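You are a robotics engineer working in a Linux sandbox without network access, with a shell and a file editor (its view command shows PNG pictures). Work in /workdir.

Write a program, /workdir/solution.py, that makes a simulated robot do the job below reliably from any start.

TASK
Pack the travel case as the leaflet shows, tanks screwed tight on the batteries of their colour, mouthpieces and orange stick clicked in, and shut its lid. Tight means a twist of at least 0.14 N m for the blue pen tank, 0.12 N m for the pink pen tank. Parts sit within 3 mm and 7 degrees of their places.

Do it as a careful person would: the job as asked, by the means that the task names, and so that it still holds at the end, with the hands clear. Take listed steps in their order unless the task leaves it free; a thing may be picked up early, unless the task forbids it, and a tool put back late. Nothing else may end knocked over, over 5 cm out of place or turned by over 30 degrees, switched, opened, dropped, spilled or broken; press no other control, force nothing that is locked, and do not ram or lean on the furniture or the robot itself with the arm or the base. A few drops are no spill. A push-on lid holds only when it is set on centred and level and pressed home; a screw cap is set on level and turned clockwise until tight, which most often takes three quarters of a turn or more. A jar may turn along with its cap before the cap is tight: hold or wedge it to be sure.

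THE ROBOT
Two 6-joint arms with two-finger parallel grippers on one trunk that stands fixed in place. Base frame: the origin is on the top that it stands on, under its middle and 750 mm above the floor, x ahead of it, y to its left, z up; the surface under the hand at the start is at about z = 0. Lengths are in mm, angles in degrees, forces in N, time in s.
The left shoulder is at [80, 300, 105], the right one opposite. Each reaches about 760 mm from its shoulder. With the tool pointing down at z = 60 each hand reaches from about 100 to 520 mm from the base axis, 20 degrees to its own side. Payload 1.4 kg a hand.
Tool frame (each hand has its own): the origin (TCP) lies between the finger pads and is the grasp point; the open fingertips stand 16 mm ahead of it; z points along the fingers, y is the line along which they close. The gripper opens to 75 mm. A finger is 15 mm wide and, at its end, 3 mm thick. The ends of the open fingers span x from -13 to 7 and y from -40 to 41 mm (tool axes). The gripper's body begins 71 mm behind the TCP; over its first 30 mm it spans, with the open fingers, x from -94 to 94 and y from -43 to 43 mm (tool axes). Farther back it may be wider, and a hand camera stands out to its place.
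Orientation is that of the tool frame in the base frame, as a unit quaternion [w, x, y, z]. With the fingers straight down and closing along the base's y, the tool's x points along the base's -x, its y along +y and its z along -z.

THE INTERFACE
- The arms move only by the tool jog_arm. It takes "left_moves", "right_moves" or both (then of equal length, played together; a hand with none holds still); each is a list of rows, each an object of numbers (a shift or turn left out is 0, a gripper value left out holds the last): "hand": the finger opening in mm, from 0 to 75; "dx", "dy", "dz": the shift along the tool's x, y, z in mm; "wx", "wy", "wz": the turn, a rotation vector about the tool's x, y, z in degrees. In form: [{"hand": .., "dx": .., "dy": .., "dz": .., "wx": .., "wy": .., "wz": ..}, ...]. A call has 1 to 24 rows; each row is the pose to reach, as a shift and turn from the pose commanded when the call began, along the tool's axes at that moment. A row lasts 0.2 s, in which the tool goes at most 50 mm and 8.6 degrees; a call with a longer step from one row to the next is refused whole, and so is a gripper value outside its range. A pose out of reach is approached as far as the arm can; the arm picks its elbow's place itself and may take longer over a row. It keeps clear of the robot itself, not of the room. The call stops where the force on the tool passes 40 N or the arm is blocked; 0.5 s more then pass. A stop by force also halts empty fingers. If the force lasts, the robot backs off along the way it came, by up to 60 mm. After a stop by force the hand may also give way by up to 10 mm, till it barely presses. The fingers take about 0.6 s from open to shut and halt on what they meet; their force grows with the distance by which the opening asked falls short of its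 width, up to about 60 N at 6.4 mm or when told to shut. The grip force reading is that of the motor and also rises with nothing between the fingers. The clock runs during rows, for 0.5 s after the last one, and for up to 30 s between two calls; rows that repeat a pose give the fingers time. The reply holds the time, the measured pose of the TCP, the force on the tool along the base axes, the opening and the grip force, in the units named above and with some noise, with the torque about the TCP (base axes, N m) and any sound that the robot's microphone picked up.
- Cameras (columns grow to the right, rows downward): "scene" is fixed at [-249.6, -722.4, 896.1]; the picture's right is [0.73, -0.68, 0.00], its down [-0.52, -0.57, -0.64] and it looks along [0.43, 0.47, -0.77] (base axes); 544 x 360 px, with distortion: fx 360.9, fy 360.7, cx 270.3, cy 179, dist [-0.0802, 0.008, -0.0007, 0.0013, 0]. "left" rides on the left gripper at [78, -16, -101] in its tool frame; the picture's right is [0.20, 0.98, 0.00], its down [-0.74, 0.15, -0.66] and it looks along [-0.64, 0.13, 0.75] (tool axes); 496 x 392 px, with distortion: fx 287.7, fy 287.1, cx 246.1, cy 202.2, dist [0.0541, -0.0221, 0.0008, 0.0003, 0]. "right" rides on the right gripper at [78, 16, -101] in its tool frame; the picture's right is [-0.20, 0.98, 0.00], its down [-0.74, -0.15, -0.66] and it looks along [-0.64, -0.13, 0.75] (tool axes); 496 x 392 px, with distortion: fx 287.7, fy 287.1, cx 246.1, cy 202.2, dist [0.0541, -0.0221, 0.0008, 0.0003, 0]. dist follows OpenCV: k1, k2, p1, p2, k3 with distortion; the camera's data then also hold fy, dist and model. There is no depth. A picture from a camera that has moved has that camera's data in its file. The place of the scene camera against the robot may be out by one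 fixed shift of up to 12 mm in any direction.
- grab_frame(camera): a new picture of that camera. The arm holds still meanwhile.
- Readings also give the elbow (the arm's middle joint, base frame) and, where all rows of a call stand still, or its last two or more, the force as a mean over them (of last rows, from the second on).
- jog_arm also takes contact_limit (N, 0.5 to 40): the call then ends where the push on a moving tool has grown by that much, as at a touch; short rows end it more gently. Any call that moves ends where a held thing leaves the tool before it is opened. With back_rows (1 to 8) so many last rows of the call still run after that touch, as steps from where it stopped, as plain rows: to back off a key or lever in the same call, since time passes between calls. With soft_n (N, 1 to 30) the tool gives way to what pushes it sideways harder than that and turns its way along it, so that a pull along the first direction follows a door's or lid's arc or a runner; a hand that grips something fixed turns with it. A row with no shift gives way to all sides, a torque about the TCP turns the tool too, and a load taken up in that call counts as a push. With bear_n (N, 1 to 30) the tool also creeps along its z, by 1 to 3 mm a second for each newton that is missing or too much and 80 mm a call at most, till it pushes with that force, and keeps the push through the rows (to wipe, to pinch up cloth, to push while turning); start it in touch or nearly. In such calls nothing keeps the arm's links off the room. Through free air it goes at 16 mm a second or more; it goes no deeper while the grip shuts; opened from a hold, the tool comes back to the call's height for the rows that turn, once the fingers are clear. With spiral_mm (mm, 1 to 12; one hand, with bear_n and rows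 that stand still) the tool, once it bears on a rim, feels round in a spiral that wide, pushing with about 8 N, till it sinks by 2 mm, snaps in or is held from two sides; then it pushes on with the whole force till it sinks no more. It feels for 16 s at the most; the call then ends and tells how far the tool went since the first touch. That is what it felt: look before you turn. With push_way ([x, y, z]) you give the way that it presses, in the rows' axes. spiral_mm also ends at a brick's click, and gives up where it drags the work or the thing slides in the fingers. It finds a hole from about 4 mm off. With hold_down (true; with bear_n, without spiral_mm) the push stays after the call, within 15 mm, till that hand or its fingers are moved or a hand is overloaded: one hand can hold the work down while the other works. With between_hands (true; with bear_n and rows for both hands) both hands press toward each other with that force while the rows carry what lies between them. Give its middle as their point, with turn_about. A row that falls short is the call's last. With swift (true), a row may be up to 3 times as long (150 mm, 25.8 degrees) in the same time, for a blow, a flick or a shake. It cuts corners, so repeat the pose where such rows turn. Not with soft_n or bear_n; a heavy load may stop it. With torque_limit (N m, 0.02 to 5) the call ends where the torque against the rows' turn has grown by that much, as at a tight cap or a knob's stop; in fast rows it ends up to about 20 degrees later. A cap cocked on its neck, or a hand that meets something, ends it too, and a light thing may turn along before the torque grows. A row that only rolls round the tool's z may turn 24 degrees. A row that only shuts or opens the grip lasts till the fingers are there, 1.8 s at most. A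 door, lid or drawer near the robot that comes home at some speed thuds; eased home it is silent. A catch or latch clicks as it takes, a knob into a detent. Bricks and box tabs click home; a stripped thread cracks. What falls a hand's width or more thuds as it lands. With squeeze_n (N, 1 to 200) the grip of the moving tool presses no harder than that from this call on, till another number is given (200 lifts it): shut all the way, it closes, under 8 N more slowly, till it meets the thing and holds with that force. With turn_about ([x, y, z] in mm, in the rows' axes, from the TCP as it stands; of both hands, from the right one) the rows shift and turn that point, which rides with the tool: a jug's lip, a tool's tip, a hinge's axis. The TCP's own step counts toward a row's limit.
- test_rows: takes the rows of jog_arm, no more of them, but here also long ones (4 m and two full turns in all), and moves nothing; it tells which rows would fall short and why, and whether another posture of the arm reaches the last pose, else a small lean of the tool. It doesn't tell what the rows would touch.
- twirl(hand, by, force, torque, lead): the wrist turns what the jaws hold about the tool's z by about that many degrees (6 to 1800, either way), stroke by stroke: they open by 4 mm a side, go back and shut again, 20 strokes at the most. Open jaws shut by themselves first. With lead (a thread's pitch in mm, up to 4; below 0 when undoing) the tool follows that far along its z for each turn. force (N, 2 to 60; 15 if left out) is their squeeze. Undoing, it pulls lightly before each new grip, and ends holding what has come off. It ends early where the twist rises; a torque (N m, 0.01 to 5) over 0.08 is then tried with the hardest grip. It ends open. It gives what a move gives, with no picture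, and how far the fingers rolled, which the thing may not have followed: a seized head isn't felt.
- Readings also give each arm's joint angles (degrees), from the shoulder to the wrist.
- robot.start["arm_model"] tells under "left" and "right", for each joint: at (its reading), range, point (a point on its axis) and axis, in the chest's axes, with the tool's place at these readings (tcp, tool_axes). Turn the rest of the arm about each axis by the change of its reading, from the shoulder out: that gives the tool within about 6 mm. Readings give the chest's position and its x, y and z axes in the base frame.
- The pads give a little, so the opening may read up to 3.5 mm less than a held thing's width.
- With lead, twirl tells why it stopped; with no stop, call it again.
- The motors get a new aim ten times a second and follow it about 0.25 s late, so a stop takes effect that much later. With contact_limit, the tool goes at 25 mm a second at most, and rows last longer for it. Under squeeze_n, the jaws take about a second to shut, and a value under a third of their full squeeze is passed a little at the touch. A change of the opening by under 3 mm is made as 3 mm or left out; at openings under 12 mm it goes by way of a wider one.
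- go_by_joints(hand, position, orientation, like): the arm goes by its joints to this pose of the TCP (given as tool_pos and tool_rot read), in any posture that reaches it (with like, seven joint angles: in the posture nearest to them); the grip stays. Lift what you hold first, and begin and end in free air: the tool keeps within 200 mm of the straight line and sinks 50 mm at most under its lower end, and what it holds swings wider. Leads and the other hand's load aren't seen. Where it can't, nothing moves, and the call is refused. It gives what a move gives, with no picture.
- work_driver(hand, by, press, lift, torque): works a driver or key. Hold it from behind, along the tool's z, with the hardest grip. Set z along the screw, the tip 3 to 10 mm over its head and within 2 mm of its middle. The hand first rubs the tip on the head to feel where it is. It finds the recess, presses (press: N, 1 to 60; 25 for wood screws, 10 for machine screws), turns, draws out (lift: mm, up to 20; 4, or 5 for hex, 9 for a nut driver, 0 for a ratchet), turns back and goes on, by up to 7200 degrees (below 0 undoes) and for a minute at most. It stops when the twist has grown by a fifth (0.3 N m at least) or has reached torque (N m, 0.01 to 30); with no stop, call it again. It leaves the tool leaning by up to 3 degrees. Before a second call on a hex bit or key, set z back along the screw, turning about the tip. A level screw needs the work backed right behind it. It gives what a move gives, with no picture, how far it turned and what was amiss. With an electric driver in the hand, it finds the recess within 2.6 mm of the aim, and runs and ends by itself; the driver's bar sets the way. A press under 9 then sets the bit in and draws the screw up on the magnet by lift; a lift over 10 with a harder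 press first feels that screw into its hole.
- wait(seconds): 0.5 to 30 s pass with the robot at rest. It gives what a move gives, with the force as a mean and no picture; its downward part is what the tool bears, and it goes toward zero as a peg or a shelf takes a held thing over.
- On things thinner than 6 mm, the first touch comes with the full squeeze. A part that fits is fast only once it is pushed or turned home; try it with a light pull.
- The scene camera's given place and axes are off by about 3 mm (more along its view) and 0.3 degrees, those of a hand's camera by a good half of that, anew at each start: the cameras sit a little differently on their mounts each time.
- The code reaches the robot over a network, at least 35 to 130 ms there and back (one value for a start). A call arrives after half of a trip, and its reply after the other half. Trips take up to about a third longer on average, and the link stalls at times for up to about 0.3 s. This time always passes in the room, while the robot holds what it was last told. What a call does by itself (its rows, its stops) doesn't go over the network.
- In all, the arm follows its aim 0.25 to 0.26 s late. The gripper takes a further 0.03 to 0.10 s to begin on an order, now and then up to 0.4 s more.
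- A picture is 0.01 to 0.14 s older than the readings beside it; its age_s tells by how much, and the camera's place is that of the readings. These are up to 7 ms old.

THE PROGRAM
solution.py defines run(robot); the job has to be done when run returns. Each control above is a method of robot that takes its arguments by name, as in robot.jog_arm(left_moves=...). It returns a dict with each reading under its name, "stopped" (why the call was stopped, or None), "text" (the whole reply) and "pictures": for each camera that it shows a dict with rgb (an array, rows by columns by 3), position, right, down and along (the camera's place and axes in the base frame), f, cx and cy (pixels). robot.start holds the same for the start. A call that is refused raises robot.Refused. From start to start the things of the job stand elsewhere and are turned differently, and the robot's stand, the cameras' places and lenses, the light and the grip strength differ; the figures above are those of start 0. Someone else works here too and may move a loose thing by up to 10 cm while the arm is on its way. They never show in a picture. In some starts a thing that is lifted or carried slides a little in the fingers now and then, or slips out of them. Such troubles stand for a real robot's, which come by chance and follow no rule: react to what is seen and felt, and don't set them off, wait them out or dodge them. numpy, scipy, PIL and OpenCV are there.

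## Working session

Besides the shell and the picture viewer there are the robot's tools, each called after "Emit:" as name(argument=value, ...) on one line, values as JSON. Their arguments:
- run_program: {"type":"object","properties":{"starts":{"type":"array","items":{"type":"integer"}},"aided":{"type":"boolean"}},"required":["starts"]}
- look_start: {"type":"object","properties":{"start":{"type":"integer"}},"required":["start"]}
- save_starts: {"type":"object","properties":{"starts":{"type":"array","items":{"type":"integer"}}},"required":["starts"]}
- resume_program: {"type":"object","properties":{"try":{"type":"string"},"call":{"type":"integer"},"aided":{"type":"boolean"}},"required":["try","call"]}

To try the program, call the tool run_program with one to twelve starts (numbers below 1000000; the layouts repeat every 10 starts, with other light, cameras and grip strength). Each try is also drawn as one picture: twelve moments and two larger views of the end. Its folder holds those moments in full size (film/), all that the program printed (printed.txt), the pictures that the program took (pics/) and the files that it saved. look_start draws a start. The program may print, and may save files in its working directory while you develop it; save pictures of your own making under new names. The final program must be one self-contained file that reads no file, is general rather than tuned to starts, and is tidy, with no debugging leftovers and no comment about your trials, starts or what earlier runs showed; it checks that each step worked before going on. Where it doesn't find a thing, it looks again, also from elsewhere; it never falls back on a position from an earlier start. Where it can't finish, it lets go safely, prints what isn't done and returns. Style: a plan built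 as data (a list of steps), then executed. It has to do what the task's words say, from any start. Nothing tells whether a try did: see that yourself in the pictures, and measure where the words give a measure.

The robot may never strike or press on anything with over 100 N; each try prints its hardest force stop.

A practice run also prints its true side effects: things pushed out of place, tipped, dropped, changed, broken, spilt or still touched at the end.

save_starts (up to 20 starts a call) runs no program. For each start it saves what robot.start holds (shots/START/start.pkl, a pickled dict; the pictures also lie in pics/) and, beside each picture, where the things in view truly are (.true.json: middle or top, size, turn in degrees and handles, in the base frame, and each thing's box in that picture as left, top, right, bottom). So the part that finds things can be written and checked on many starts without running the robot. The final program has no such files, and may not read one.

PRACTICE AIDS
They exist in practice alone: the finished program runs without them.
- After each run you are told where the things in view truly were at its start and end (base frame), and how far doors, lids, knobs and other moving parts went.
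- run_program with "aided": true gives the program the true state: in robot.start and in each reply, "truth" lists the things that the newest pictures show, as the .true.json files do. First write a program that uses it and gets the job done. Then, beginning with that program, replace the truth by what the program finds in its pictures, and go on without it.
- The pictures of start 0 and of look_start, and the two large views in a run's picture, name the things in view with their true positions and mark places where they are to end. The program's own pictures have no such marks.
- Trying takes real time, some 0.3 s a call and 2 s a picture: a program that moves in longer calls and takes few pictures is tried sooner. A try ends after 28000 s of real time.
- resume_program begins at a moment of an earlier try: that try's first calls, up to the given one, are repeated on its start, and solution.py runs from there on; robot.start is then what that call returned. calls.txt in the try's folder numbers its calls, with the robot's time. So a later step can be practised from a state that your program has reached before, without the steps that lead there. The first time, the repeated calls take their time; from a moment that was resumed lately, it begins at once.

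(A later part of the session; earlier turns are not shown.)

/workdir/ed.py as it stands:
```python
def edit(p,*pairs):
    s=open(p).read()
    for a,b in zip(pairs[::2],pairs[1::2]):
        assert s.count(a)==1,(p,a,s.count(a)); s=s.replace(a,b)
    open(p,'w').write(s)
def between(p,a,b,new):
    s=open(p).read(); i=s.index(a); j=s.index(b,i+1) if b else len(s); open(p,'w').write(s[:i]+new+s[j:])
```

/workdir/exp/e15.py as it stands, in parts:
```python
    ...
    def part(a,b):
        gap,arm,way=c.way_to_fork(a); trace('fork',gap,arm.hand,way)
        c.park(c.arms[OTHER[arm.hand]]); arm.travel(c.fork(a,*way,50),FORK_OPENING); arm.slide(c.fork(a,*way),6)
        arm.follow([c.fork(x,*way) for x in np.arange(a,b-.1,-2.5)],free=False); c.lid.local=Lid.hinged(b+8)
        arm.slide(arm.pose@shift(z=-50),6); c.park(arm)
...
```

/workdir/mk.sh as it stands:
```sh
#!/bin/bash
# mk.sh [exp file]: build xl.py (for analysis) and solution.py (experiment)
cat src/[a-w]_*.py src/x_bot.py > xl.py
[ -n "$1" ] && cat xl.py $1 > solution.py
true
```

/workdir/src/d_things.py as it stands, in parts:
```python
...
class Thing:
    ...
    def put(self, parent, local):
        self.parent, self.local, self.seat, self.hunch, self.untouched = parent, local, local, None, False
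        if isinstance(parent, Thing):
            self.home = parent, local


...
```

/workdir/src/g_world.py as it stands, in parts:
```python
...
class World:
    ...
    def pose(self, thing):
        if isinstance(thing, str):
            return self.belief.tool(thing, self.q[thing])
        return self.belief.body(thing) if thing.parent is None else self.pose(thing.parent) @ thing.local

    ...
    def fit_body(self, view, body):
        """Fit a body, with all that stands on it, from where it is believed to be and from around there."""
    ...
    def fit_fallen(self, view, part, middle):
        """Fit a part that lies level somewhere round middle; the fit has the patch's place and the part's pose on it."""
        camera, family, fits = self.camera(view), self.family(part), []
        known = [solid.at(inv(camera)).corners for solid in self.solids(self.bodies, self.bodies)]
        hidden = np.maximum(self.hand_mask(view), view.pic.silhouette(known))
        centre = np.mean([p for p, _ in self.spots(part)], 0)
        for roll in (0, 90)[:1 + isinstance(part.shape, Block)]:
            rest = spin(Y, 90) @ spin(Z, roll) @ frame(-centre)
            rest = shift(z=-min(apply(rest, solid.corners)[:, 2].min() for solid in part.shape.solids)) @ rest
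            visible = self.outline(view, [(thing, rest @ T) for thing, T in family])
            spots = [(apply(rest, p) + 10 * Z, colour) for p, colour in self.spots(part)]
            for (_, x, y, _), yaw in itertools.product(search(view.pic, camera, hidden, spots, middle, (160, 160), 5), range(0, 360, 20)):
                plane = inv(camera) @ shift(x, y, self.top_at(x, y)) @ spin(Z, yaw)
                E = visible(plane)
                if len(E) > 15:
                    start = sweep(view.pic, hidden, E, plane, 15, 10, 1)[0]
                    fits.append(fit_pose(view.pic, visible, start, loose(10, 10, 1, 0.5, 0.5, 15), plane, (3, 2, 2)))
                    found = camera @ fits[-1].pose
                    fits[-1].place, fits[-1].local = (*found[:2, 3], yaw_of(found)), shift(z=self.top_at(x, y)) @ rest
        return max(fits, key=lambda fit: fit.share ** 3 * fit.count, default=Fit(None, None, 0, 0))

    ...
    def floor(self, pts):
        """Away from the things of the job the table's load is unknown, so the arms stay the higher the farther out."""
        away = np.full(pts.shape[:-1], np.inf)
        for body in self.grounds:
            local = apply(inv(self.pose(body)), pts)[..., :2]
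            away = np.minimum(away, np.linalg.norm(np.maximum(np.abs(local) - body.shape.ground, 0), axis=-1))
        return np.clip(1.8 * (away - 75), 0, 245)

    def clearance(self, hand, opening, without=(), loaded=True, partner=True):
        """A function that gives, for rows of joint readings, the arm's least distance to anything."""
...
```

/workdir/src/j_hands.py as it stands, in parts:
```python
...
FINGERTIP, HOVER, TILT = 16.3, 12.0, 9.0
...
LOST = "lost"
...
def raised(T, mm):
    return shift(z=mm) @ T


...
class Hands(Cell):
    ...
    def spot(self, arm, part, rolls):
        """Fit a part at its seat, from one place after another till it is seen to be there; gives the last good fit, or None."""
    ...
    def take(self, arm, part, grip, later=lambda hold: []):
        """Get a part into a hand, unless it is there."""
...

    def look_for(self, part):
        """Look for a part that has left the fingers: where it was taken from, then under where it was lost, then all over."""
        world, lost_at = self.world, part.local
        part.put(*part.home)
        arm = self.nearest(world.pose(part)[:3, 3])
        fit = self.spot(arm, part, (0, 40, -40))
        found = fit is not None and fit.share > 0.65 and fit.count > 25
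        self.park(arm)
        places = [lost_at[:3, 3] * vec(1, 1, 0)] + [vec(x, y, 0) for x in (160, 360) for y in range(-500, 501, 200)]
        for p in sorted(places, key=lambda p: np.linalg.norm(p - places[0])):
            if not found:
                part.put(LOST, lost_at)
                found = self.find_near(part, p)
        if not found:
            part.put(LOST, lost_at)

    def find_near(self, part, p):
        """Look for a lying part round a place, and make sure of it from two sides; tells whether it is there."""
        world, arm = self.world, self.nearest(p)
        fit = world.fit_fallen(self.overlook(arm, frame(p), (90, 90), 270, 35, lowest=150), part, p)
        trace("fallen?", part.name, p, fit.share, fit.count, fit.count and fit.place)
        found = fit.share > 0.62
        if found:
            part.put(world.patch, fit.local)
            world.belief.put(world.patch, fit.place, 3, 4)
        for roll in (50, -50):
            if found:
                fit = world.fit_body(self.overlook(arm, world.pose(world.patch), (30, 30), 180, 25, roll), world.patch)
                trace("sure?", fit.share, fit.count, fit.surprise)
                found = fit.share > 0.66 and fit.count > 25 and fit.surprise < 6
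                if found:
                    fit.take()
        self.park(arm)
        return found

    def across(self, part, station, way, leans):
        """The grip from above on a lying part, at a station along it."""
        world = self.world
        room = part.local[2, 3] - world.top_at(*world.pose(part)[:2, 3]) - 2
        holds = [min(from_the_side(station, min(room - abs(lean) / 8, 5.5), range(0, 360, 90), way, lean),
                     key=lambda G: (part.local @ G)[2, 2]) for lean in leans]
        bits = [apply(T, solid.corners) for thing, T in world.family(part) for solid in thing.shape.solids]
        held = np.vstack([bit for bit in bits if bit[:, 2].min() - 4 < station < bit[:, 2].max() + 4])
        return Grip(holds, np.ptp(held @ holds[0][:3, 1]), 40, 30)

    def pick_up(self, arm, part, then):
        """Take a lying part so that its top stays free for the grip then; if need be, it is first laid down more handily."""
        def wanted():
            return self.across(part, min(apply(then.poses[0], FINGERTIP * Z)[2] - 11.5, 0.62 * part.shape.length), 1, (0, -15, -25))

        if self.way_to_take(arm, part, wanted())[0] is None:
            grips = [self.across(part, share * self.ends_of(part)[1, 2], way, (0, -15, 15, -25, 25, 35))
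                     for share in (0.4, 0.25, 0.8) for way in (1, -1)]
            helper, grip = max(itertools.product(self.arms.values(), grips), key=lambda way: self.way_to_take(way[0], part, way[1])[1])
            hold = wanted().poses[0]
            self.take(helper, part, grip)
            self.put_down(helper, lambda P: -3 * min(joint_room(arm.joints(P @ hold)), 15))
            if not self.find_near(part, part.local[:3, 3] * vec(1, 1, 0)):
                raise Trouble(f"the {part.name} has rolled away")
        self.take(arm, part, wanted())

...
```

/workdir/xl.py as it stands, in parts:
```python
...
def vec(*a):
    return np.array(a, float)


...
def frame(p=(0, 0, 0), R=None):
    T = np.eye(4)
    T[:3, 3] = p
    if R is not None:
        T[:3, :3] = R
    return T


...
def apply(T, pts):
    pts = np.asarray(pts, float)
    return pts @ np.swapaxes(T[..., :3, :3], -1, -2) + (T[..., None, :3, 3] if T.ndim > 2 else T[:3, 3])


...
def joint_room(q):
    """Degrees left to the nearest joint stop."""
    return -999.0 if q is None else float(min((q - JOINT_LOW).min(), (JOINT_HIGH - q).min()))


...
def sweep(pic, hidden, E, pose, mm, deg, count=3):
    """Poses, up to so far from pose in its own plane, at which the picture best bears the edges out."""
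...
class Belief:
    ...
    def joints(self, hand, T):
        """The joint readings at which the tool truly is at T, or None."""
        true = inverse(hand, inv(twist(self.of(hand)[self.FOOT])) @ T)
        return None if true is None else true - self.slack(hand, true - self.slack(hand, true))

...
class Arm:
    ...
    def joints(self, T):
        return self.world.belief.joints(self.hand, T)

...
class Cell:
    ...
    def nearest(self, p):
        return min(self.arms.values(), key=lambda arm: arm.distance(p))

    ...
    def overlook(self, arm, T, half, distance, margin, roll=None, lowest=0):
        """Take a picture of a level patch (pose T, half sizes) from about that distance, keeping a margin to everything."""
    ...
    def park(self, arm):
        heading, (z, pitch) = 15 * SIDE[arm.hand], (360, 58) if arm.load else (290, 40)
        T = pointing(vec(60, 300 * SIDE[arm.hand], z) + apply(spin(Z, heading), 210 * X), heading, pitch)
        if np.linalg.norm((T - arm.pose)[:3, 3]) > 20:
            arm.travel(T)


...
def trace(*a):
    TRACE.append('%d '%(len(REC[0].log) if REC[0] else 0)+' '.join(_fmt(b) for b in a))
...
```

```bash
cd /workdir && for s in 85 86; do grep -n -B7 -A3 "held up" runs/040_start$s/trace.txt | cut -c1-220 | head -40; echo; done; cat drops.py; cat exp/e18.py
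```

```text
622-1210 fallen? coil 3 [160.00 100.00 0.00] 0.45 38 [196.85 58.66 -71.12]
623-1214 fallen? coil 3 [360.00 100.00 0.00] 0.74 64 [398.30 172.65 -179.95]
624-1217 sure? 0.06 5 1.61
625-1220 fallen? coil 3 [160.00 300.00 0.00] 0.62 53 [286.37 361.74 -113.44]
626-1222 sure? 0.51 44 4.79
627-1225 fallen? coil 3 [360.00 300.00 0.00] 1.00 22 [495.56 177.46 -9.78]
628-1227 sure? 0.75 65 2.74
629:1229 again the left hand was held up on its way
630:1237 again the left hand was held up on its way
631-1249 sight case 0.95 375 1.29 [219.34 -234.50 263.87]
632-1251 sight case 0.87 369 1.08 [219.36 -234.50 263.88]
633-1254 sight refill holder 0.94 516 0.93 [220.20 -481.10 272.59]
634-1256 sight refill holder 0.88 358 1.11 [220.25 -481.18 272.58]
635-1259 sight fallen part 0.44 40 3.99 [490.33 177.29 -10.85]
636-1259 placed coil 3 0.50 45 [0.32 0.34 -0.44 0.00 0.29 0.07]
637:1260 again the left hand was held up on its way
638-1260 RESULT pack coil 3 False
639-1270 ===== 17 pack coil 4
640-1270 lean coil 4 0.00
--
685-1353 sure? 0.34 47 3.31
686-1357 fallen? brown refill [160.00 -500.00 0.00] 0.34 51 [211.27 -388.43 88.26]
687-1361 fallen? brown refill [360.00 -100.00 0.00] 0.60 87 [492.79 -25.10 7.82]
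688-1364 fallen? brown refill [160.00 -100.00 0.00] 0 0 0
689-1368 fallen? brown refill [360.00 100.00 0.00] 0.52 77 [503.69 -23.21 -113.85]
690-1372 fallen? brown refill [160.00 100.00 0.00] 0 0 0
691-1375 fallen? brown refill [360.00 300.00 0.00] 1.00 28 [483.54 171.84 71.21]
692:1376 again the left hand was held up on its way
693-1388 sight case 0.94 326 1.38 [219.07 -234.71 263.82]
694-1390 sight case 0.86 365 1.16 [219.09 -234.70 263.83]
695-1393 sight refill holder 0.97 457 0.91 [219.96 -481.48 272.53]
696-1395 sight refill holder 0.95 337 1.45 [219.99 -481.49 272.55]
697-1398 wide fallen part 0.39 60 1.59
698:1399 again the left hand was held up on its way
699-1411 sight case 0.95 352 0.74 [219.09 -234.70 263.83]
700-1413 sight case 0.86 351 0.78 [219.10 -234.71 263.83]
701-1416 sight refill holder 0.96 459 0.92 [219.97 -481.53 272.55]
702-1418 sight refill holder 0.95 342 1.19 [219.98 -481.56 272.55]
703-1421 wide fallen part 0.42 60 2.16
704:1422 again the left hand was held up on its way

746-1511 wide fallen part 0.27 16 1.95
747-1513 wide fallen part 0.21 10 1.44
748-1516 wide fallen part 0.29 15 0.34
749-1519 fallen? brown refill [280.09 -2.27 0.00] 0.47 70 [269.79 -3.50 -134.30]
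750-1522 fallen? brown refill [360.00 -100.00 0.00] 1.00 15 [282.93 27.19 -102.55]
751-1524 sure? 0.17 26 4.88
752-1528 fallen? brown refill [360.00 100.00 0.00] 0.63 97 [477.74 31.45 3.02]
753:1530 again the left hand was held up on its way
754-1542 sight case 0.94 423 0.82 [208.10 -197.76 279.03]
755-1544 sight case 0.86 345 1.42 [208.11 -197.78 279.03]
756-1547 sight refill holder 0.95 396 0.86 [206.06 -479.86 262.03]
757-1549 sight refill holder 0.91 448 0.88 [206.07 -479.88 262.03]
758-1553 sight fallen part 0.50 70 3.32 [483.89 25.95 0.26]
759-1553 placed brown refill 0.55 77 [-0.16 0.05 0.16 0.00 1.25 -0.24]
760-1555 sight fallen part 0.43 57 3.79 [485.03 23.94 0.13]
761-1555 placed brown refill 0.45 63 [0.35 -0.19 0.49 -0.00 -2.03 -0.03]
762:1556 again the left hand was held up on its way
763-1556 RESULT pack the brown refill False
764-1564 ===== 19 pack the green refill
765-1564 lean green refill 0.00

"drops.py RUN : what happened after each test drop (first retry only in detail)"
from sets import *
import sys
for n,s,r in runs(int(sys.argv[1])):
    if len(sys.argv)>2 and str(s) not in sys.argv[2:]: continue
    on=False; out=''
    for l in open(r.d+'/trace.txt'):
        w=l.split()
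        if len(w)<2: continue
        if w[1]=='DROPPED':
            on=True; k=0; i=int(w[0]); name=w[2:4]; key={'pink':'pink pen battery','blue':'blue pen battery','car':'short car plug','wall':'white wall plug','brown':'tobacco refill','yellow':'vanilla refill','green':'menthol refill','red':'cherry refill','stick':'orange charging stick'}.get(w[2],'brass pen coil')
            if 'tank' in l: key=w[2]+' pen tank'
            if 'mouth' in l: key='black mouthpiece'
            seen={}
            for e in r.log[i:i+45]:
                for t in e[2].get('truth',[]) if e[0]=='grab_frame' else []:
                    if t['name']==key and (t.get('tilt',0)>8 or 'coil' not in key and 'mouth' not in key): seen[0]=(t['centre'],t.get('tilt'))
            out='%d %s true %s: '%(s,' '.join(w[:1]+w[2:]),seen.get(0))
        elif on and w[1]=='RESULT': on=False; print(out[:520],w[-1])
        elif on and w[1]=='again' and 'test drop' not in l: k+=1; out+='<%s> '%' '.join(w[2:])[-38:]
        elif on and k==0 and w[1]=='fallen?':
            if float(w[-5 if w[-1]!='0' else -3])>.55: out+='%s:?%s '%(w[0],' '.join(w[-5:]))
            else: out+='. '
        elif on and k==0 and w[1] in('sure?','grip','offered','meet'): out+='%s %s, '%(w[1][:4],' '.join(w[-1:] if w[1]=='grip' else w[2:4]))

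RESUME=None
def experiment(robot):
    init,carry=Packer.__init__,Packer.carry_out; n=[-1]
    def __init__(c,robot):
        init(c,robot); robot.world=c.world
        if RESUME: load_state(c,RESUME[0])
    def carry_out(c,step):
        n[0]+=1
        if RESUME and n[0]<RESUME[1]: return True
        trace('=====',n[0],step.words); save_state(c,n[0]); return carry(c,step)
    Packer.__init__,Packer.carry_out=__init__,carry_out
    try: plain_run(robot)
    finally: Packer.__init__,Packer.carry_out=init,carry

# test of the recovery: let go of parts while they are carried; a step that fails is skipped
DROPS={'screw the blue tank tight':0,'stand the pink pen back':0,'pack the car plug':0,'pack the wall plug':1,'pack coil 1':0,'pack coil 3':0,'pack the brown refill':0,'pack the yellow refill':0}
NOW=[None,0]
def _play(self,aims,opening=None,_f=Arm.play,**o):
    if self.load is not None and len(aims)>4 and opening is None and CARRY[0] and NOW[0] in DROPS:
        NOW[1]+=1
        if NOW[1]>DROPS[NOW[0]]:
            del DROPS[NOW[0]]; rng=np.random.default_rng(int(abs(self.world.force[self.hand][0]*100+self.q[0]*1000))); k=int(min(len(aims),21)*rng.uniform(.15,.85))+1
            _f(self,aims[:k]); _f(self,aims[k:k+2],self.opening+12); setattr(REC[0].r,'width',0) if hasattr(REC[0].r,'T') else 0; self.grip(0); trace('DROPPED',self.load.name,self.pose[:3,3])
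            raise Trouble('test drop')
    return _f(self,aims,opening,**o)
Arm.play=_play
CARRY=[0]
def _tj(self,*a,_f=Arm.travel_joints,**k):
    CARRY[0]=1
    try: return _f(self,*a,**k)
    finally: CARRY[0]=0
Arm.travel_joints=_tj
def _co(c,step,_f=Packer.carry_out):
    NOW[:]=step.words,0; dropped=step.words in DROPS
    if 'lid' in step.words: return True
    ok=_f(c,step)
    if dropped: trace('RESULT',step.words,ok); builtins.print('RESULT',step.words,ok)
    if not ok:
        c.give_up()
        for t in c.things.values():
            if t.parent==LOST or t.parent is c.world.patch: t.parent='gone'
    return True
Packer.carry_out=_co
import builtins
print=lambda *a:None
```

```bash
cd /workdir && cat > /tmp/e1.py <<'EOF'
from ed import *
between('src/j_hands.py','    def look_for(self, part):','    def across(self, part',
'''    def look_for(self, part):
        """Look for a part that has left the fingers: where it was taken from, then under where it was lost, then farther off."""
        lost_at = part.local
        part.put(*part.home)
        arm = self.nearest(self.world.pose(part)[:3, 3])
        fit = self.spot(arm, part, (0, 40, -40))
        self.park(arm)
        if fit is None or fit.share < 0.65 or fit.count < 25:
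            part.put(LOST, lost_at)
            under = lost_at[:3, 3] * vec(1, 1, 0)
            farther = sorted((vec(x, y, 0) for x in (150, 290) for y in range(-500, 501, 200)), key=lambda p: np.linalg.norm(p - under))
            any(self.find_near(part, p) for p in [under] + farther[:6])

    def find_near(self, part, p):
        """Look for a lost part round a place, and make sure of it from two sides; tells whether it lies there."""
        world, arm, lost_at = self.world, self.nearest(p), part.local
        guess = world.fit_fallen(self.overlook(arm, frame(p), (90, 90), 270, 35, lowest=150), part, p)
        trace("fallen?", part.name, p, guess.share, guess.count, guess.count and guess.place)
        found = guess.share > 0.62
        if found:
            world.belief.put(world.patch, guess.place, 3, 4)
        for roll in (50, -50):
            if found:
                view = self.overlook(arm, world.pose(world.patch), (30, 30), 180, 25, roll)
                part.put(world.patch, guess.local)
                fit = world.fit_body(view, world.patch)
                part.put(LOST, lost_at)
                trace("sure?", fit.share, fit.count, fit.surprise)
                found = fit.share > 0.66 and fit.count > 25 and fit.surprise < 6
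                if found:
                    fit.take()
        self.park(arm)
        if found:
            part.put(world.patch, guess.local)
        return found

''')
edit('src/j_hands.py','''            return self.across(part, min(apply(then.poses[0], FINGERTIP * Z)[2] - 11.5, 0.62 * part.shape.length), 1, (0, -15, -25))

''','''            return self.across(part, min(apply(then.poses[0], FINGERTIP * Z)[2] - 11.5, 0.62 * part.shape.length), 1, (0, -15, -25))

        def hindrance(P):
            q = arm.joints(raised(P @ hold, 12))
            return -3 * min(joint_room(q), 15) - 8 * min(clearance(q)[0], 12)

''','''            hold = wanted().poses[0]
''','''            hold, clearance = wanted().poses[0], self.world.clearance(arm.hand, wanted().width + 18, [part], partner=False)
''','''lambda P: -3 * min(joint_room(arm.joints(P @ hold)), 15))''','''hindrance)''')
edit('src/g_world.py','''                if len(E) > 15:
                    start = sweep(view.pic, hidden''','''                if len(E) > 15 and self.floor(vec(x, y, 0)) < 170:
                    start = sweep(view.pic, hidden''')
EOF
cp -r src src_v40; PYTHONPATH=. python3 /tmp/e1.py && grep -n "def look_for" -A45 src/j_hands.py | head -60; cat src/d_things.py | sed -n 1,160p
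```

```text
422:    def look_for(self, part):
423-        """Look for a part that has left the fingers: where it was taken from, then under where it was lost, then farther off."""
424-        lost_at = part.local
425-        part.put(*part.home)
426-        arm = self.nearest(self.world.pose(part)[:3, 3])
427-        fit = self.spot(arm, part, (0, 40, -40))
428-        self.park(arm)
429-        if fit is None or fit.share < 0.65 or fit.count < 25:
430-            part.put(LOST, lost_at)
431-            under = lost_at[:3, 3] * vec(1, 1, 0)
432-            farther = sorted((vec(x, y, 0) for x in (150, 290) for y in range(-500, 501, 200)), key=lambda p: np.linalg.norm(p - under))
433-            any(self.find_near(part, p) for p in [under] + farther[:6])
434-
435-    def find_near(self, part, p):
436-        """Look for a lost part round a place, and make sure of it from two sides; tells whether it lies there."""
437-        world, arm, lost_at = self.world, self.nearest(p), part.local
438-        guess = world.fit_fallen(self.overlook(arm, frame(p), (90, 90), 270, 35, lowest=150), part, p)
439-        trace("fallen?", part.name, p, guess.share, guess.count, guess.count and guess.place)
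440-        found = guess.share > 0.62
441-        if found:
442-            world.belief.put(world.patch, guess.place, 3, 4)
443-        for roll in (50, -50):
444-            if found:
445-                view = self.overlook(arm, world.pose(world.patch), (30, 30), 180, 25, roll)
446-                part.put(world.patch, guess.local)
447-                fit = world.fit_body(view, world.patch)
448-                part.put(LOST, lost_at)
449-                trace("sure?", fit.share, fit.count, fit.surprise)
450-                found = fit.share > 0.66 and fit.count > 25 and fit.surprise < 6
451-                if found:
452-                    fit.take()
453-        self.park(arm)
454-        if found:
455-            part.put(world.patch, guess.local)
456-        return found
457-
458-    def across(self, part, station, way, leans):
459-        """The grip from above on a lying part, at a station along it."""
460-        world = self.world
461-        room = part.local[2, 3] - world.top_at(*world.pose(part)[:2, 3]) - 2
462-        holds = [min(from_the_side(station, min(room - abs(lean) / 8, 5.5), range(0, 360, 90), way, lean),
463-                     key=lambda G: (part.local @ G)[2, 2]) for lean in leans]
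464-        bits = [apply(T, solid.corners) for thing, T in world.family(part) for solid in thing.shape.solids]
465-        held = np.vstack([bit for bit in bits if bit[:, 2].min() - 4 < station < bit[:, 2].max() + 4])
466-        return Grip(holds, np.ptp(held @ holds[0][:3, 1]), 40, 30)
467-


# ---------------------------------------------------------------- the things of the job

# The way each colour leans from grey, in the logarithms of red, green and blue.
HUE = {"blue": vec(-.17, -.06, .23), "pink": vec(.24, -.21, -.03), "orange": vec(.44, -.01, -.43),
       "green": vec(-.27, .27, 0), "yellow": vec(.3, .18, -.48), "brown": vec(.2, -.02, -.18),
       "red": vec(.54, -.28, -.26), "brass": vec(.24, .07, -.31), "lining": vec(-.37, -.05, .42)}
# How the colour changes from a part to what lies behind it.
AWAY = {"blue": vec(1, .8, .3), "pink": vec(.2, 1, .6), "orange": vec(-.8, 0, 1), "green": vec(1, .2, .6),
        "yellow": vec(-.2, 0, 1), "brown": vec(.6, .9, 1), "red": vec(0, 1, 1), "brass": vec(-.3, .1, 1)}

FOAM_TOP = 22.0
RINGS = {"brown": 54, "green": 18, "yellow": -18, "red": -54}
RING_X = 88
COIL_HOLES = [(x, 58) for x in (-88, -56, -24, 8)]
BATTERY_SOCKETS = {"blue": (-70, 45), "pink": (-20, 45)}
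PEN_SLOTS = {"pink": -23, "blue": -55}
LID_OPEN, LID_DEPTH = 112.0, 34.0


def on_axis(colour, *heights):
    return [(z * Z, colour) for z in heights]


def battery(colour):
    away, fade = AWAY[colour], 0.2 - unit(HUE[colour])
    return Round([(0, 3.2, 6.8, 6.8, ANY), (3.2, 61.8, 6.75, 6.75, away), (61.8, 70, 6.9, 6.9, ANY), (70, 74, 3, 3, AWAY["brass"])],
                 on_axis(colour, 28, 46), lines=[(3.2, 6.9, -fade), (55.6, 6.9, away), (58, 6.9, -away), (61.8, 6.9, fade)])


def tank(colour):
    away, fade = AWAY[colour], 0.2 - unit(HUE[colour])
    return Round([(0, 8, 6.9, 6.9, ANY), (8, 36.7, 6.55, 6.55, away), (36.7, 45, 6.9, 6.9, ANY)],
                 on_axis(colour, 22), lines=[(8, 6.9, -fade), (36.7, 6.9, fade), (45, 6.9, ANY)], bore=2.95)


def refill(colour):
    away = AWAY[colour]
    return Round([(0, 3.3, 9.5, 9.5, ANY), (3.3, 24.3, 9.5, 9.5, away), (24.3, 26, 9.5, 9.5, None), (26, 30.5, 9.5, 7.2, None),
                  (30.5, 40, 7.2, 7.2, away), (40, 46, 3.5, 3.5, None)],
                 on_axis(colour, 12, 38), lines=[(3.3, 9.5, -away), (24.3, 9.5, away), (30.5, 7.2, -away)])


MOUTHPIECE = Round([(0, 6, 2.6, 2.6, LIGHTER), (6, 13, 4.6, 4, LIGHTER), (13, 20, 4, 4.3, LIGHTER)], on_axis("black", 13))
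COIL = Round([(0, 24.3, 5.35, 5.35, ANY), (24.3, 26, 5.35, 3, None)], on_axis("brass", 18),
             lines=[(15.5, 5.35, vec(-.1, .3, 1)), (18, 5.35, vec(-.5, -.7, -1))])
CAR_PLUG = Round([(0, 3, 2.5, 2.5, None), (3, 10, 6, 9.4, LIGHTER), (10, 37.6, 9.4, 9.4, LIGHTER), (37.6, 49.4, 10.3, 10.3, ANY)],
                 on_axis("black", 12, 30), lines=[(37.6, 10.3, LIGHTER)])
WALL_PLUG = Block([(7.5, 3, 0, 16, 0, None), (15, 11, 16, 46, 3, ANY)], [], slot=(6.2, 2.4))
STICK = Block([(5.9, 2.1, 0, 10, 0, ANY), (8.65, 4.7, 10, 37.8, 1.5, AWAY["orange"])], on_axis("orange", 16, 30))


class Holder:
    ground = 100, 75

    def __init__(self, top, sockets):
        self.top, self.spots = top, []
        self.solids = [box((-100, 100), (-75, 75), (0, top))]
        self.rim = np.vstack([rim_edges(oblong(0, 0, 100, 75), top, ANY, 3.5)]
                             + [round_edge((x, y, top), r, LIGHTER, round(3 * r)) for x, y, r in sockets])

    def outline(self, _):
        return self.rim


class Case:
    ground = 112.5, 80

    def __init__(self):
        self.top = FOAM_TOP
        self.solids = [box((-112.5, 112.5), (-80, 80), (0, FOAM_TOP))]
        self.marks = np.vstack(
            [round_edge((RING_X, y, FOAM_TOP), 13.5, AWAY[c] - 0.3, 32) for c, y in RINGS.items()]
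            + [round_edge((43, y, FOAM_TOP), 5, AWAY[c] - 0.3, 14) for c, y in PEN_SLOTS.items()]
            + [round_edge((x, y, FOAM_TOP), 6.05, LIGHTER, 20) for x, y in COIL_HOLES]
            + [rim_edges(oblong(0, 0, 109.3, 76.9), FOAM_TOP, -LIGHTER, 4.5)])
        plug = [(-101, 9), (-84.6, 9), (-84.6, 15.5), (-53.3, 15.5), (-53.3, 9.75), (-21.4, 9.75)]
        pens = [(-68, -73), (-42, -73)]
        for y in sorted(PEN_SLOTS.values()):
            side = [(-42, 7.53), (16.5, 7.53), (16.5, 5.3), (30.7, 5.3)]
            pens += [(x, y - w) for x, w in side] + [(x, y + w) for x, w in side[::-1]]
        pens += [(-42, -5), (-68, -5)]
        for y in sorted(PEN_SLOTS.values())[::-1]:
            pens += [(-68, y + 7.53), (-101, y + 7.53), (-101, y - 7.53), (-68, y - 7.53)]
        pockets = oblong(25, 18, 26, 11), [(x, 18 - w) for x, w in plug] + [(x, 18 + w) for x, w in plug[::-1]], pens
        self.rims = np.vstack([rim_edges(p, FOAM_TOP, LIGHTER) for p in pockets])
        self.spots = ([(vec(RING_X, y + side, FOAM_TOP), c) for c, y in RINGS.items() for side in (-11.5, 11.5)]
                      + [(vec(x, y, FOAM_TOP), "foam") for x in (-95, -40, 25, 62) for y in (-70, -39, 0, 41, 68)]
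                      + [(vec(x, y, 12), "black") for x in (-113, 113) for y in (-60, 0, 60)]
                      + [(vec(x, y, 12), "black") for x in (-80, 0, 80) for y in (-81, 84)]
                      + [(vec(x, y, 0), "white") for x in (-135, 135) for y in (-95, -30)])

    def outline(self, eye):
        sight = eye - self.rims[:, :3]
        facing = np.sum(sight * self.rims[:, 6:9], 1) < -0.15 * np.linalg.norm(sight, axis=1)
        return np.vstack([self.marks, self.rims[facing]])


class Patch:
    """The bit of the table on which, or over which, a fallen part lies."""
    ground, solids, spots = (0, 0), [], []

    @staticmethod
    def outline(_):
        return NO_EDGES


class Lid:
    """In its own frame the hinge is the x axis, and the shut lid lies toward -y."""
    solids = [box((-112.5, 112.5), (-161, 0), (0, LID_DEPTH))]
    points = list(itertools.product(np.linspace(-112.5, 112.5, 7), np.linspace(-161, 0, 7), (0, LID_DEPTH)))
    spots = [(vec(x, y, LID_DEPTH - 4), "lining") for x in (-75, 0, 75) for y in (-40, -125)]

    @staticmethod
    def hinged(angle):
        return shift(0, 81, FOAM_TOP) @ spin(X, -angle)

    @staticmethod
    def outline(eye):
        middle = shift(y=-80.5)
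        return moved(middle, slab_outline(apply(inv(middle), eye), 112.5, 80.5, 0, LID_DEPTH, LIGHTER, 0.5, 5))


class Thing:
    """A shape, and where it is: on the table (no parent), on another thing, in a hand (the hand's name), or lost.

    Its seat is where it belongs on its parent; local is where it was last seen there; a hunch is a place not yet borne out.
    Its home is the last thing that it sat on, and its seat there.
    """

    def __init__(self, name, shape, parent=None, local=None):
        self.name, self.shape, self.parent, self.local = name, shape, parent, local
        self.seat, self.home, self.hunch, self.untouched = local, (parent, local), None, True

    def put(self, parent, local):
        self.parent, self.local, self.seat, self.hunch, self.untouched = parent, local, local, None, False
        if isinstance(parent, Thing):
            self.home = parent, local


def catalogue():
    columns, case = (-69, -23, 23, 69), Thing("case", Case())
    stand = Thing("pen parts holder", Holder(20, [(x, y, r) for x in (-70, -20) for y, r in ((45, 7.6), (-2, 7.6), (-50, 3.6))]))
    tray = Thing("refill holder", Holder(14, [(x, y, r) for x in columns for y, r in ((48, 10.1), (-1, 6.1))]))
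    things = [case, stand, tray, Thing("lid", Lid, case, Lid.hinged(LID_OPEN)),
              Thing("blue battery", battery("blue"), stand, shift(*BATTERY_SOCKETS["blue"], 4)),
              Thing("pink battery", battery("pink"), stand, shift(*BATTERY_SOCKETS["pink"], 4)),
              Thing("pink tank", tank("pink"), stand, shift(-70, -2, 8)),
              Thing("blue tank", tank("blue"), stand, shift(-20, -2, 8)),
              Thing("blue mouthpiece", MOUTHPIECE, stand, shift(-70, -50, 14)),
              Thing("pink mouthpiece", MOUTHPIECE, stand, shift(-20, -50, 14)),
              Thing("wall plug", WALL_PLUG, stand, shift(55, 35, 4)),
              Thing("stick", STICK, stand, shift(55, -40, 10)),
              Thing("car plug", CAR_PLUG, tray, shift(-25.1, -50, 21) @ spin(Y, 90))]
    for i, (x, colour) in enumerate(zip(columns, ("green", "yellow", "brown", "red"))):
        things += [Thing(f"{colour} refill", refill(colour), tray, shift(x, 48, 4)),
                   Thing(f"coil {i + 1}", COIL, tray, shift(x, -1, 5))]
    things[3].untouched = False
    return {thing.name: thing for thing in things + [Thing("fallen part", Patch)]}
```

```bash
cd /workdir && cat > /tmp/e2.py <<'EOF'
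from ed import *
edit('src/j_hands.py','''            any(self.find_near(part, p) for p in [under] + farther[:6])
''','''            for p in [under] + farther[:6]:
                if self.find_near(part, p):
                    break
''')
edit('src/d_things.py','''        if isinstance(parent, Thing):
            self.home''','''        if isinstance(parent, Thing) and parent.shape is not Patch:
            self.home''')
EOF
PYTHONPATH=. python3 /tmp/e2.py && cat dry.sh && ./mk.sh exp/e18.py && time ./dry.sh "Trace\|Error\|RESULT" 0 2>&1 | tail -12
```

```text
#!/bin/bash
# dry.sh pattern starts... : dry runs in scratch folders
p=$1; shift
for i in "$@"; do (mkdir -p /tmp/f$i; cd /tmp/f$i; ln -sf /workdir/{solution.py,truth.pkl,shots} .; python3 /workdir/fake.py $i; grep "$p" trace.txt) > /tmp/f$i.out 2>&1 & 
[ $(jobs -r | wc -l) -ge 2 ] && wait -n; done; wait; for i in "$@"; do cat /tmp/f$i.out | cut -c1-250 | tr '\n' ';'; echo; done
126 Traceback (most recent call last):;TypeError: unsupported operand type(s) for *: 'float' and 'NoneType';
real	0m13.289s
user	0m12.066s
sys	0m1.180s
```

```bash
cd /workdir && tail -25 /tmp/f0/trace.txt | cut -c1-200; cat fake.py
```

```text
  File "solution.py", line 1947, in put_down
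    ways.append((arm.distance(p) / 100 + cost(T @ part.local), [raised(T, 20), raised(T, 45), T]))
                                         ~~~~^^^^^^^^^^^^^^^^
  File "solution.py", line 1923, in hindrance
    return -3 * min(joint_room(q), 15) - 8 * min(clearance(q)[0], 12)
                                                 ~~~~~~~~~^^^
  File "solution.py", line 1062, in least
    centres, radii = self.balls(hand, q, opening, loaded)
                     ~~~~~~~~~~^^^^^^^^^^^^^^^^^^^^^^^^^^
  File "solution.py", line 893, in balls
    L = self.belief.links(hand, np.atleast_2d(q))
  File "solution.py", line 749, in links
    return [foot @ T for T in links(hand, q + self.slack(hand, q, x))]
                                              ~~~~~~~~~~^^^^^^^^^^^^
  File "solution.py", line 745, in slack
    return e[self.OFFSET] + e[self.SAG] * weight_torques(hand, q) + e[self.PLAY]
                                          ~~~~~~~~~~~~~~^^^^^^^^^
  File "solution.py", line 125, in weight_torques
    s, L = SIDE[hand], links(hand, q)
                       ~~~~~^^^^^^^^^
  File "solution.py", line 106, in links
    steps = [shift(60, 300 * s, 105) @ spin(Z, -s * q[0]),
                                               ~~~^~~~~~
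TypeError: unsupported operand type(s) for *: 'float' and 'NoneType'

# dry run of solution.py: perfect arm; vision is stubbed with the truth
import re,pickle,sys,time,numpy as np
g={'__name__':'sol'}; exec(compile(open('solution.py').read(),'solution.py','exec'),g); globals().update({k:v for k,v in g.items() if not k.startswith('__')})
TR=pickle.load(open('truth.pkl','rb')); NM={'case':'case','pen parts holder':'stand','refill holder':'tray'}
class Fake:
    Refused=ValueError
    def __init__(s,i):
        s.start=pickle.load(open(f'shots/{i}/start.pkl','rb')); s.T={h:rdpose(s.start,h) for h in SIDE}; s.w={h:75. for h in SIDE}; s.t=0; s.n=0; s.p=0
    def reply(s):
        r={'heard':'snap','stopped':None,'text':'','clock':s.t}; s.n+=1
        for h in SIDE:
            x,y,z,w=Rotation.from_matrix(s.T[h][:3,:3]).as_quat()
            r.update({h+'_tool_pos':list(s.T[h][:3,3]),h+'_tool_rot':[w,x,y,z],h+'_gripper_width':s.w[h],h+'_force':[0,0,0],h+'_wrist_torque':[0,0,0],h+'_finger_force':0,h+'_joint angles':list(np.insert(inverse(h,s.T[h]),2,0))})
        return r
    def jog_arm(s,**k):
        for h in SIDE:
            rows=k.get(h+'_moves',[]); T0=s.T[h]; assert len(rows)<=24
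            for r in rows:
                T=T0@twist([r.get(a,0) for a in('dx','dy','dz','wx','wy','wz')]); d=twist_of(inv(s.T[h])@T)
                assert np.linalg.norm(d[:3])<=50 and (np.linalg.norm(d[3:])<=8.6 or np.linalg.norm(d[3:5])<.01 and abs(d[5])<=24),d
                assert joint_room(inverse(h,T))>-.5,(h,inverse(h,T)); s.T[h]=T; s.t+=.2
                if 'hand' in r: s.w[h]=max(r['hand'],getattr(s,'width',0)) if r['hand']<3 else r['hand']
        s.t+=.5; return s.reply()
    def wait(s,**k): return s.reply()
    twirl=wait
    def go_by_joints(s,hand,position,orientation):
        w,x,y,z=orientation; s.T[hand]=frame(position,Rotation.from_quat([x,y,z,w]).as_matrix()); return s.reply()
    def grab_frame(s,camera): s.p+=1; return {'pictures':s.start['pictures']}
class F:
    share=1;count=200;surprise=0
    def take(s): pass
LID=[112]
def fit_part(self,view,part,local,*a,**k):
    f=F(); f.local=local
    if part.name=='lid': f.share=float(np.allclose(local,Lid.hinged(LID[0])))
    return f
ll=Packer.lower_lid
def lower(s,a): ll(s,a); LID[0]=0
Packer.lower_lid=lower
tl=Packer.tip_lid
def tip(s,a):
    if tl(s,a): LID[0]=80; return True
Packer.tip_lid=tip
co=Hands.close_on
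def close_on(s,arm,part,width,force): REC[0].r.width=width-1; co(s,arm,part,width,force)
Hands.close_on=close_on
sl=Packer.see_lid
def see(s): sl(s); s.lid.local=Lid.hinged(LID[0]); return LID[0]
Packer.see_lid=see
g['TIGHT']=-1; F.miss=np.zeros(6); World.fit_offered=lambda *a:F(); World.fit_fingers=lambda *a:F(); World.fit_body=lambda *a:F(); World.fit_part=fit_part
RNG=np.random.default_rng(1); ff=World.fit_fallen
def fallen(w,view,part,p):
    f=F(); x,y=p[:2]+RNG.normal(size=2)*8; rest=spin(Y,90)@frame(-np.mean([q for q,_ in w.spots(part)],0)); rest=shift(z=-min(apply(rest,s.corners)[:,2].min() for s in part.shape.solids))@rest
    f.place=(x,y,RNG.uniform(0,360) if abs(part.local[2,3])>25 else yaw_of(part.local@w.kept@spin(Y,-90))); f.local=shift(z=w.top_at(x,y))@rest; return f
World.fit_fallen=fallen
pd=Hands.put_down
def put_down(s,arm,*a): s.world.kept=arm.load.local; trace('RELAY'); pd(s,arm,*a)
Hands.put_down=put_down
sp=Hands.spot
Hands.spot=lambda s,arm,part,rolls:sp(s,arm,part,rolls) if rolls[0] is None else None
def once(c,step):
    try: step.action(c,*step.arguments); return True
    except Trouble as e: print('FAIL',e); g['print']=lambda *a:None
def layout(spec):
    "a start number, or A<offset>_<seed> / B<offset>_<seed>"
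    if spec[0] not in 'AB': return int(spec),TR[int(spec)%10]
    off,seed=map(int,spec[1:].split('_')); u=np.random.default_rng(seed).uniform
    L={'stand':(u(150,190),u(38,48),u(-102,-78)),'case':(u(195,225),u(-245,-195),u(-98,-82)),'tray':(u(160,225),u(-505,-478),u(-110,-70))}
    return (0,{k:(x,y+off,a) for k,(x,y,a) in L.items()}) if spec[0]=='A' else (2,{k:(400-x,off-y,a+180) for k,(x,y,a) in L.items()})
for spec in sys.argv[1:]:
    i,L=layout(spec)
    if spec[0] in 'AB': Packer.carry_out=once; Packer.give_up=lambda c:None; print(*[[round(a) for a in v] for v in L.values()])
    Cell.scene_guesses=lambda self,shots,bodies:{b:[(1,*L[NM[b.name]])]*3 for b in bodies}
    f=Fake(i); t=time.time(); del TRACE[:]; LID[0]=112; run(f); print(spec,'cpu %.0f'%(time.time()-t),[' '.join(l.split()[2:])[:-3] for l in TRACE if ' lean ' in l and abs(float(l.split()[-1])-15*('mouth' in l))>1],[l.split(None,1)[1] for l in TRACE if re.search(r'^\d+ (lid -?\d|tip)',l)])
```

```bash
cd /workdir && grep -n "def joint_room" -A5 src/a_kin.py && cat > /tmp/e3.py <<'EOF'
from ed import *
edit('src/j_hands.py','''            return -3 * min(joint_room(q), 15) - 8 * min(clearance(q)[0], 12)
''','''            return 0 if q is None else -3 * min(joint_room(q), 15) - 8 * min(clearance(q)[0], 12)
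''','''wanted().width + 18, [part], partner=False)''','''wanted().width + 18, [part], False, False)''')
EOF
PYTHONPATH=. python3 /tmp/e3.py && ./mk.sh exp/e18.py && time ./dry.sh "Trace\|Error\|RESULT" 0 2 2>&1 | tail -12
```

```text
158:def joint_room(q):
159-    """Degrees left to the nearest joint stop."""
160-    return -999.0 if q is None else float(min((q - JOINT_LOW).min(), (JOINT_HIGH - q).min()))
RESULT screw the blue tank tight True;RESULT stand the pink pen back True;RESULT pack the car plug True;RESULT pack the wall plug True;RESULT pack coil 1 True;RESULT pack coil 3 True;RESULT pack the brown refill True;RESULT pack the yellow refill True;226 RESULT screw the blue tank tight True;442 RESULT stand the pink pen back True;679 RESULT pack the car plug True;895 RESULT pack the wall plug True;1036 RESULT pack coil 1 True;1190 RESULT pack coil 3 True;1346 RESULT pack the brown refill True;1537 RESULT pack the yellow refill True;
RESULT screw the blue tank tight True;RESULT stand the pink pen back True;RESULT pack the car plug True;RESULT pack the wall plug True;RESULT pack coil 1 True;RESULT pack coil 3 True;RESULT pack the brown refill True;RESULT pack the yellow refill True;224 RESULT screw the blue tank tight True;442 RESULT stand the pink pen back True;665 RESULT pack the car plug True;869 RESULT pack the wall plug True;1003 RESULT pack coil 1 True;1135 RESULT pack coil 3 True;1360 RESULT pack the brown refill True;1500 RESULT pack the yellow refill True;
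real	1m49.451s
user	2m59.752s
sys	0m8.548s
```

```bash
cd /workdir && ./mk.sh exp/e13.py && ./dry.sh " again\|Trace" 0 2
```

```text
The case is packed and shut.;0 cpu 43 [] ['lid 22.51 left [-1 30 0 1]'];
The case is packed and shut.;2 cpu 40 [] ['tip right 23.52', 'lid 21.72 right [-1 34 0 1]'];
```

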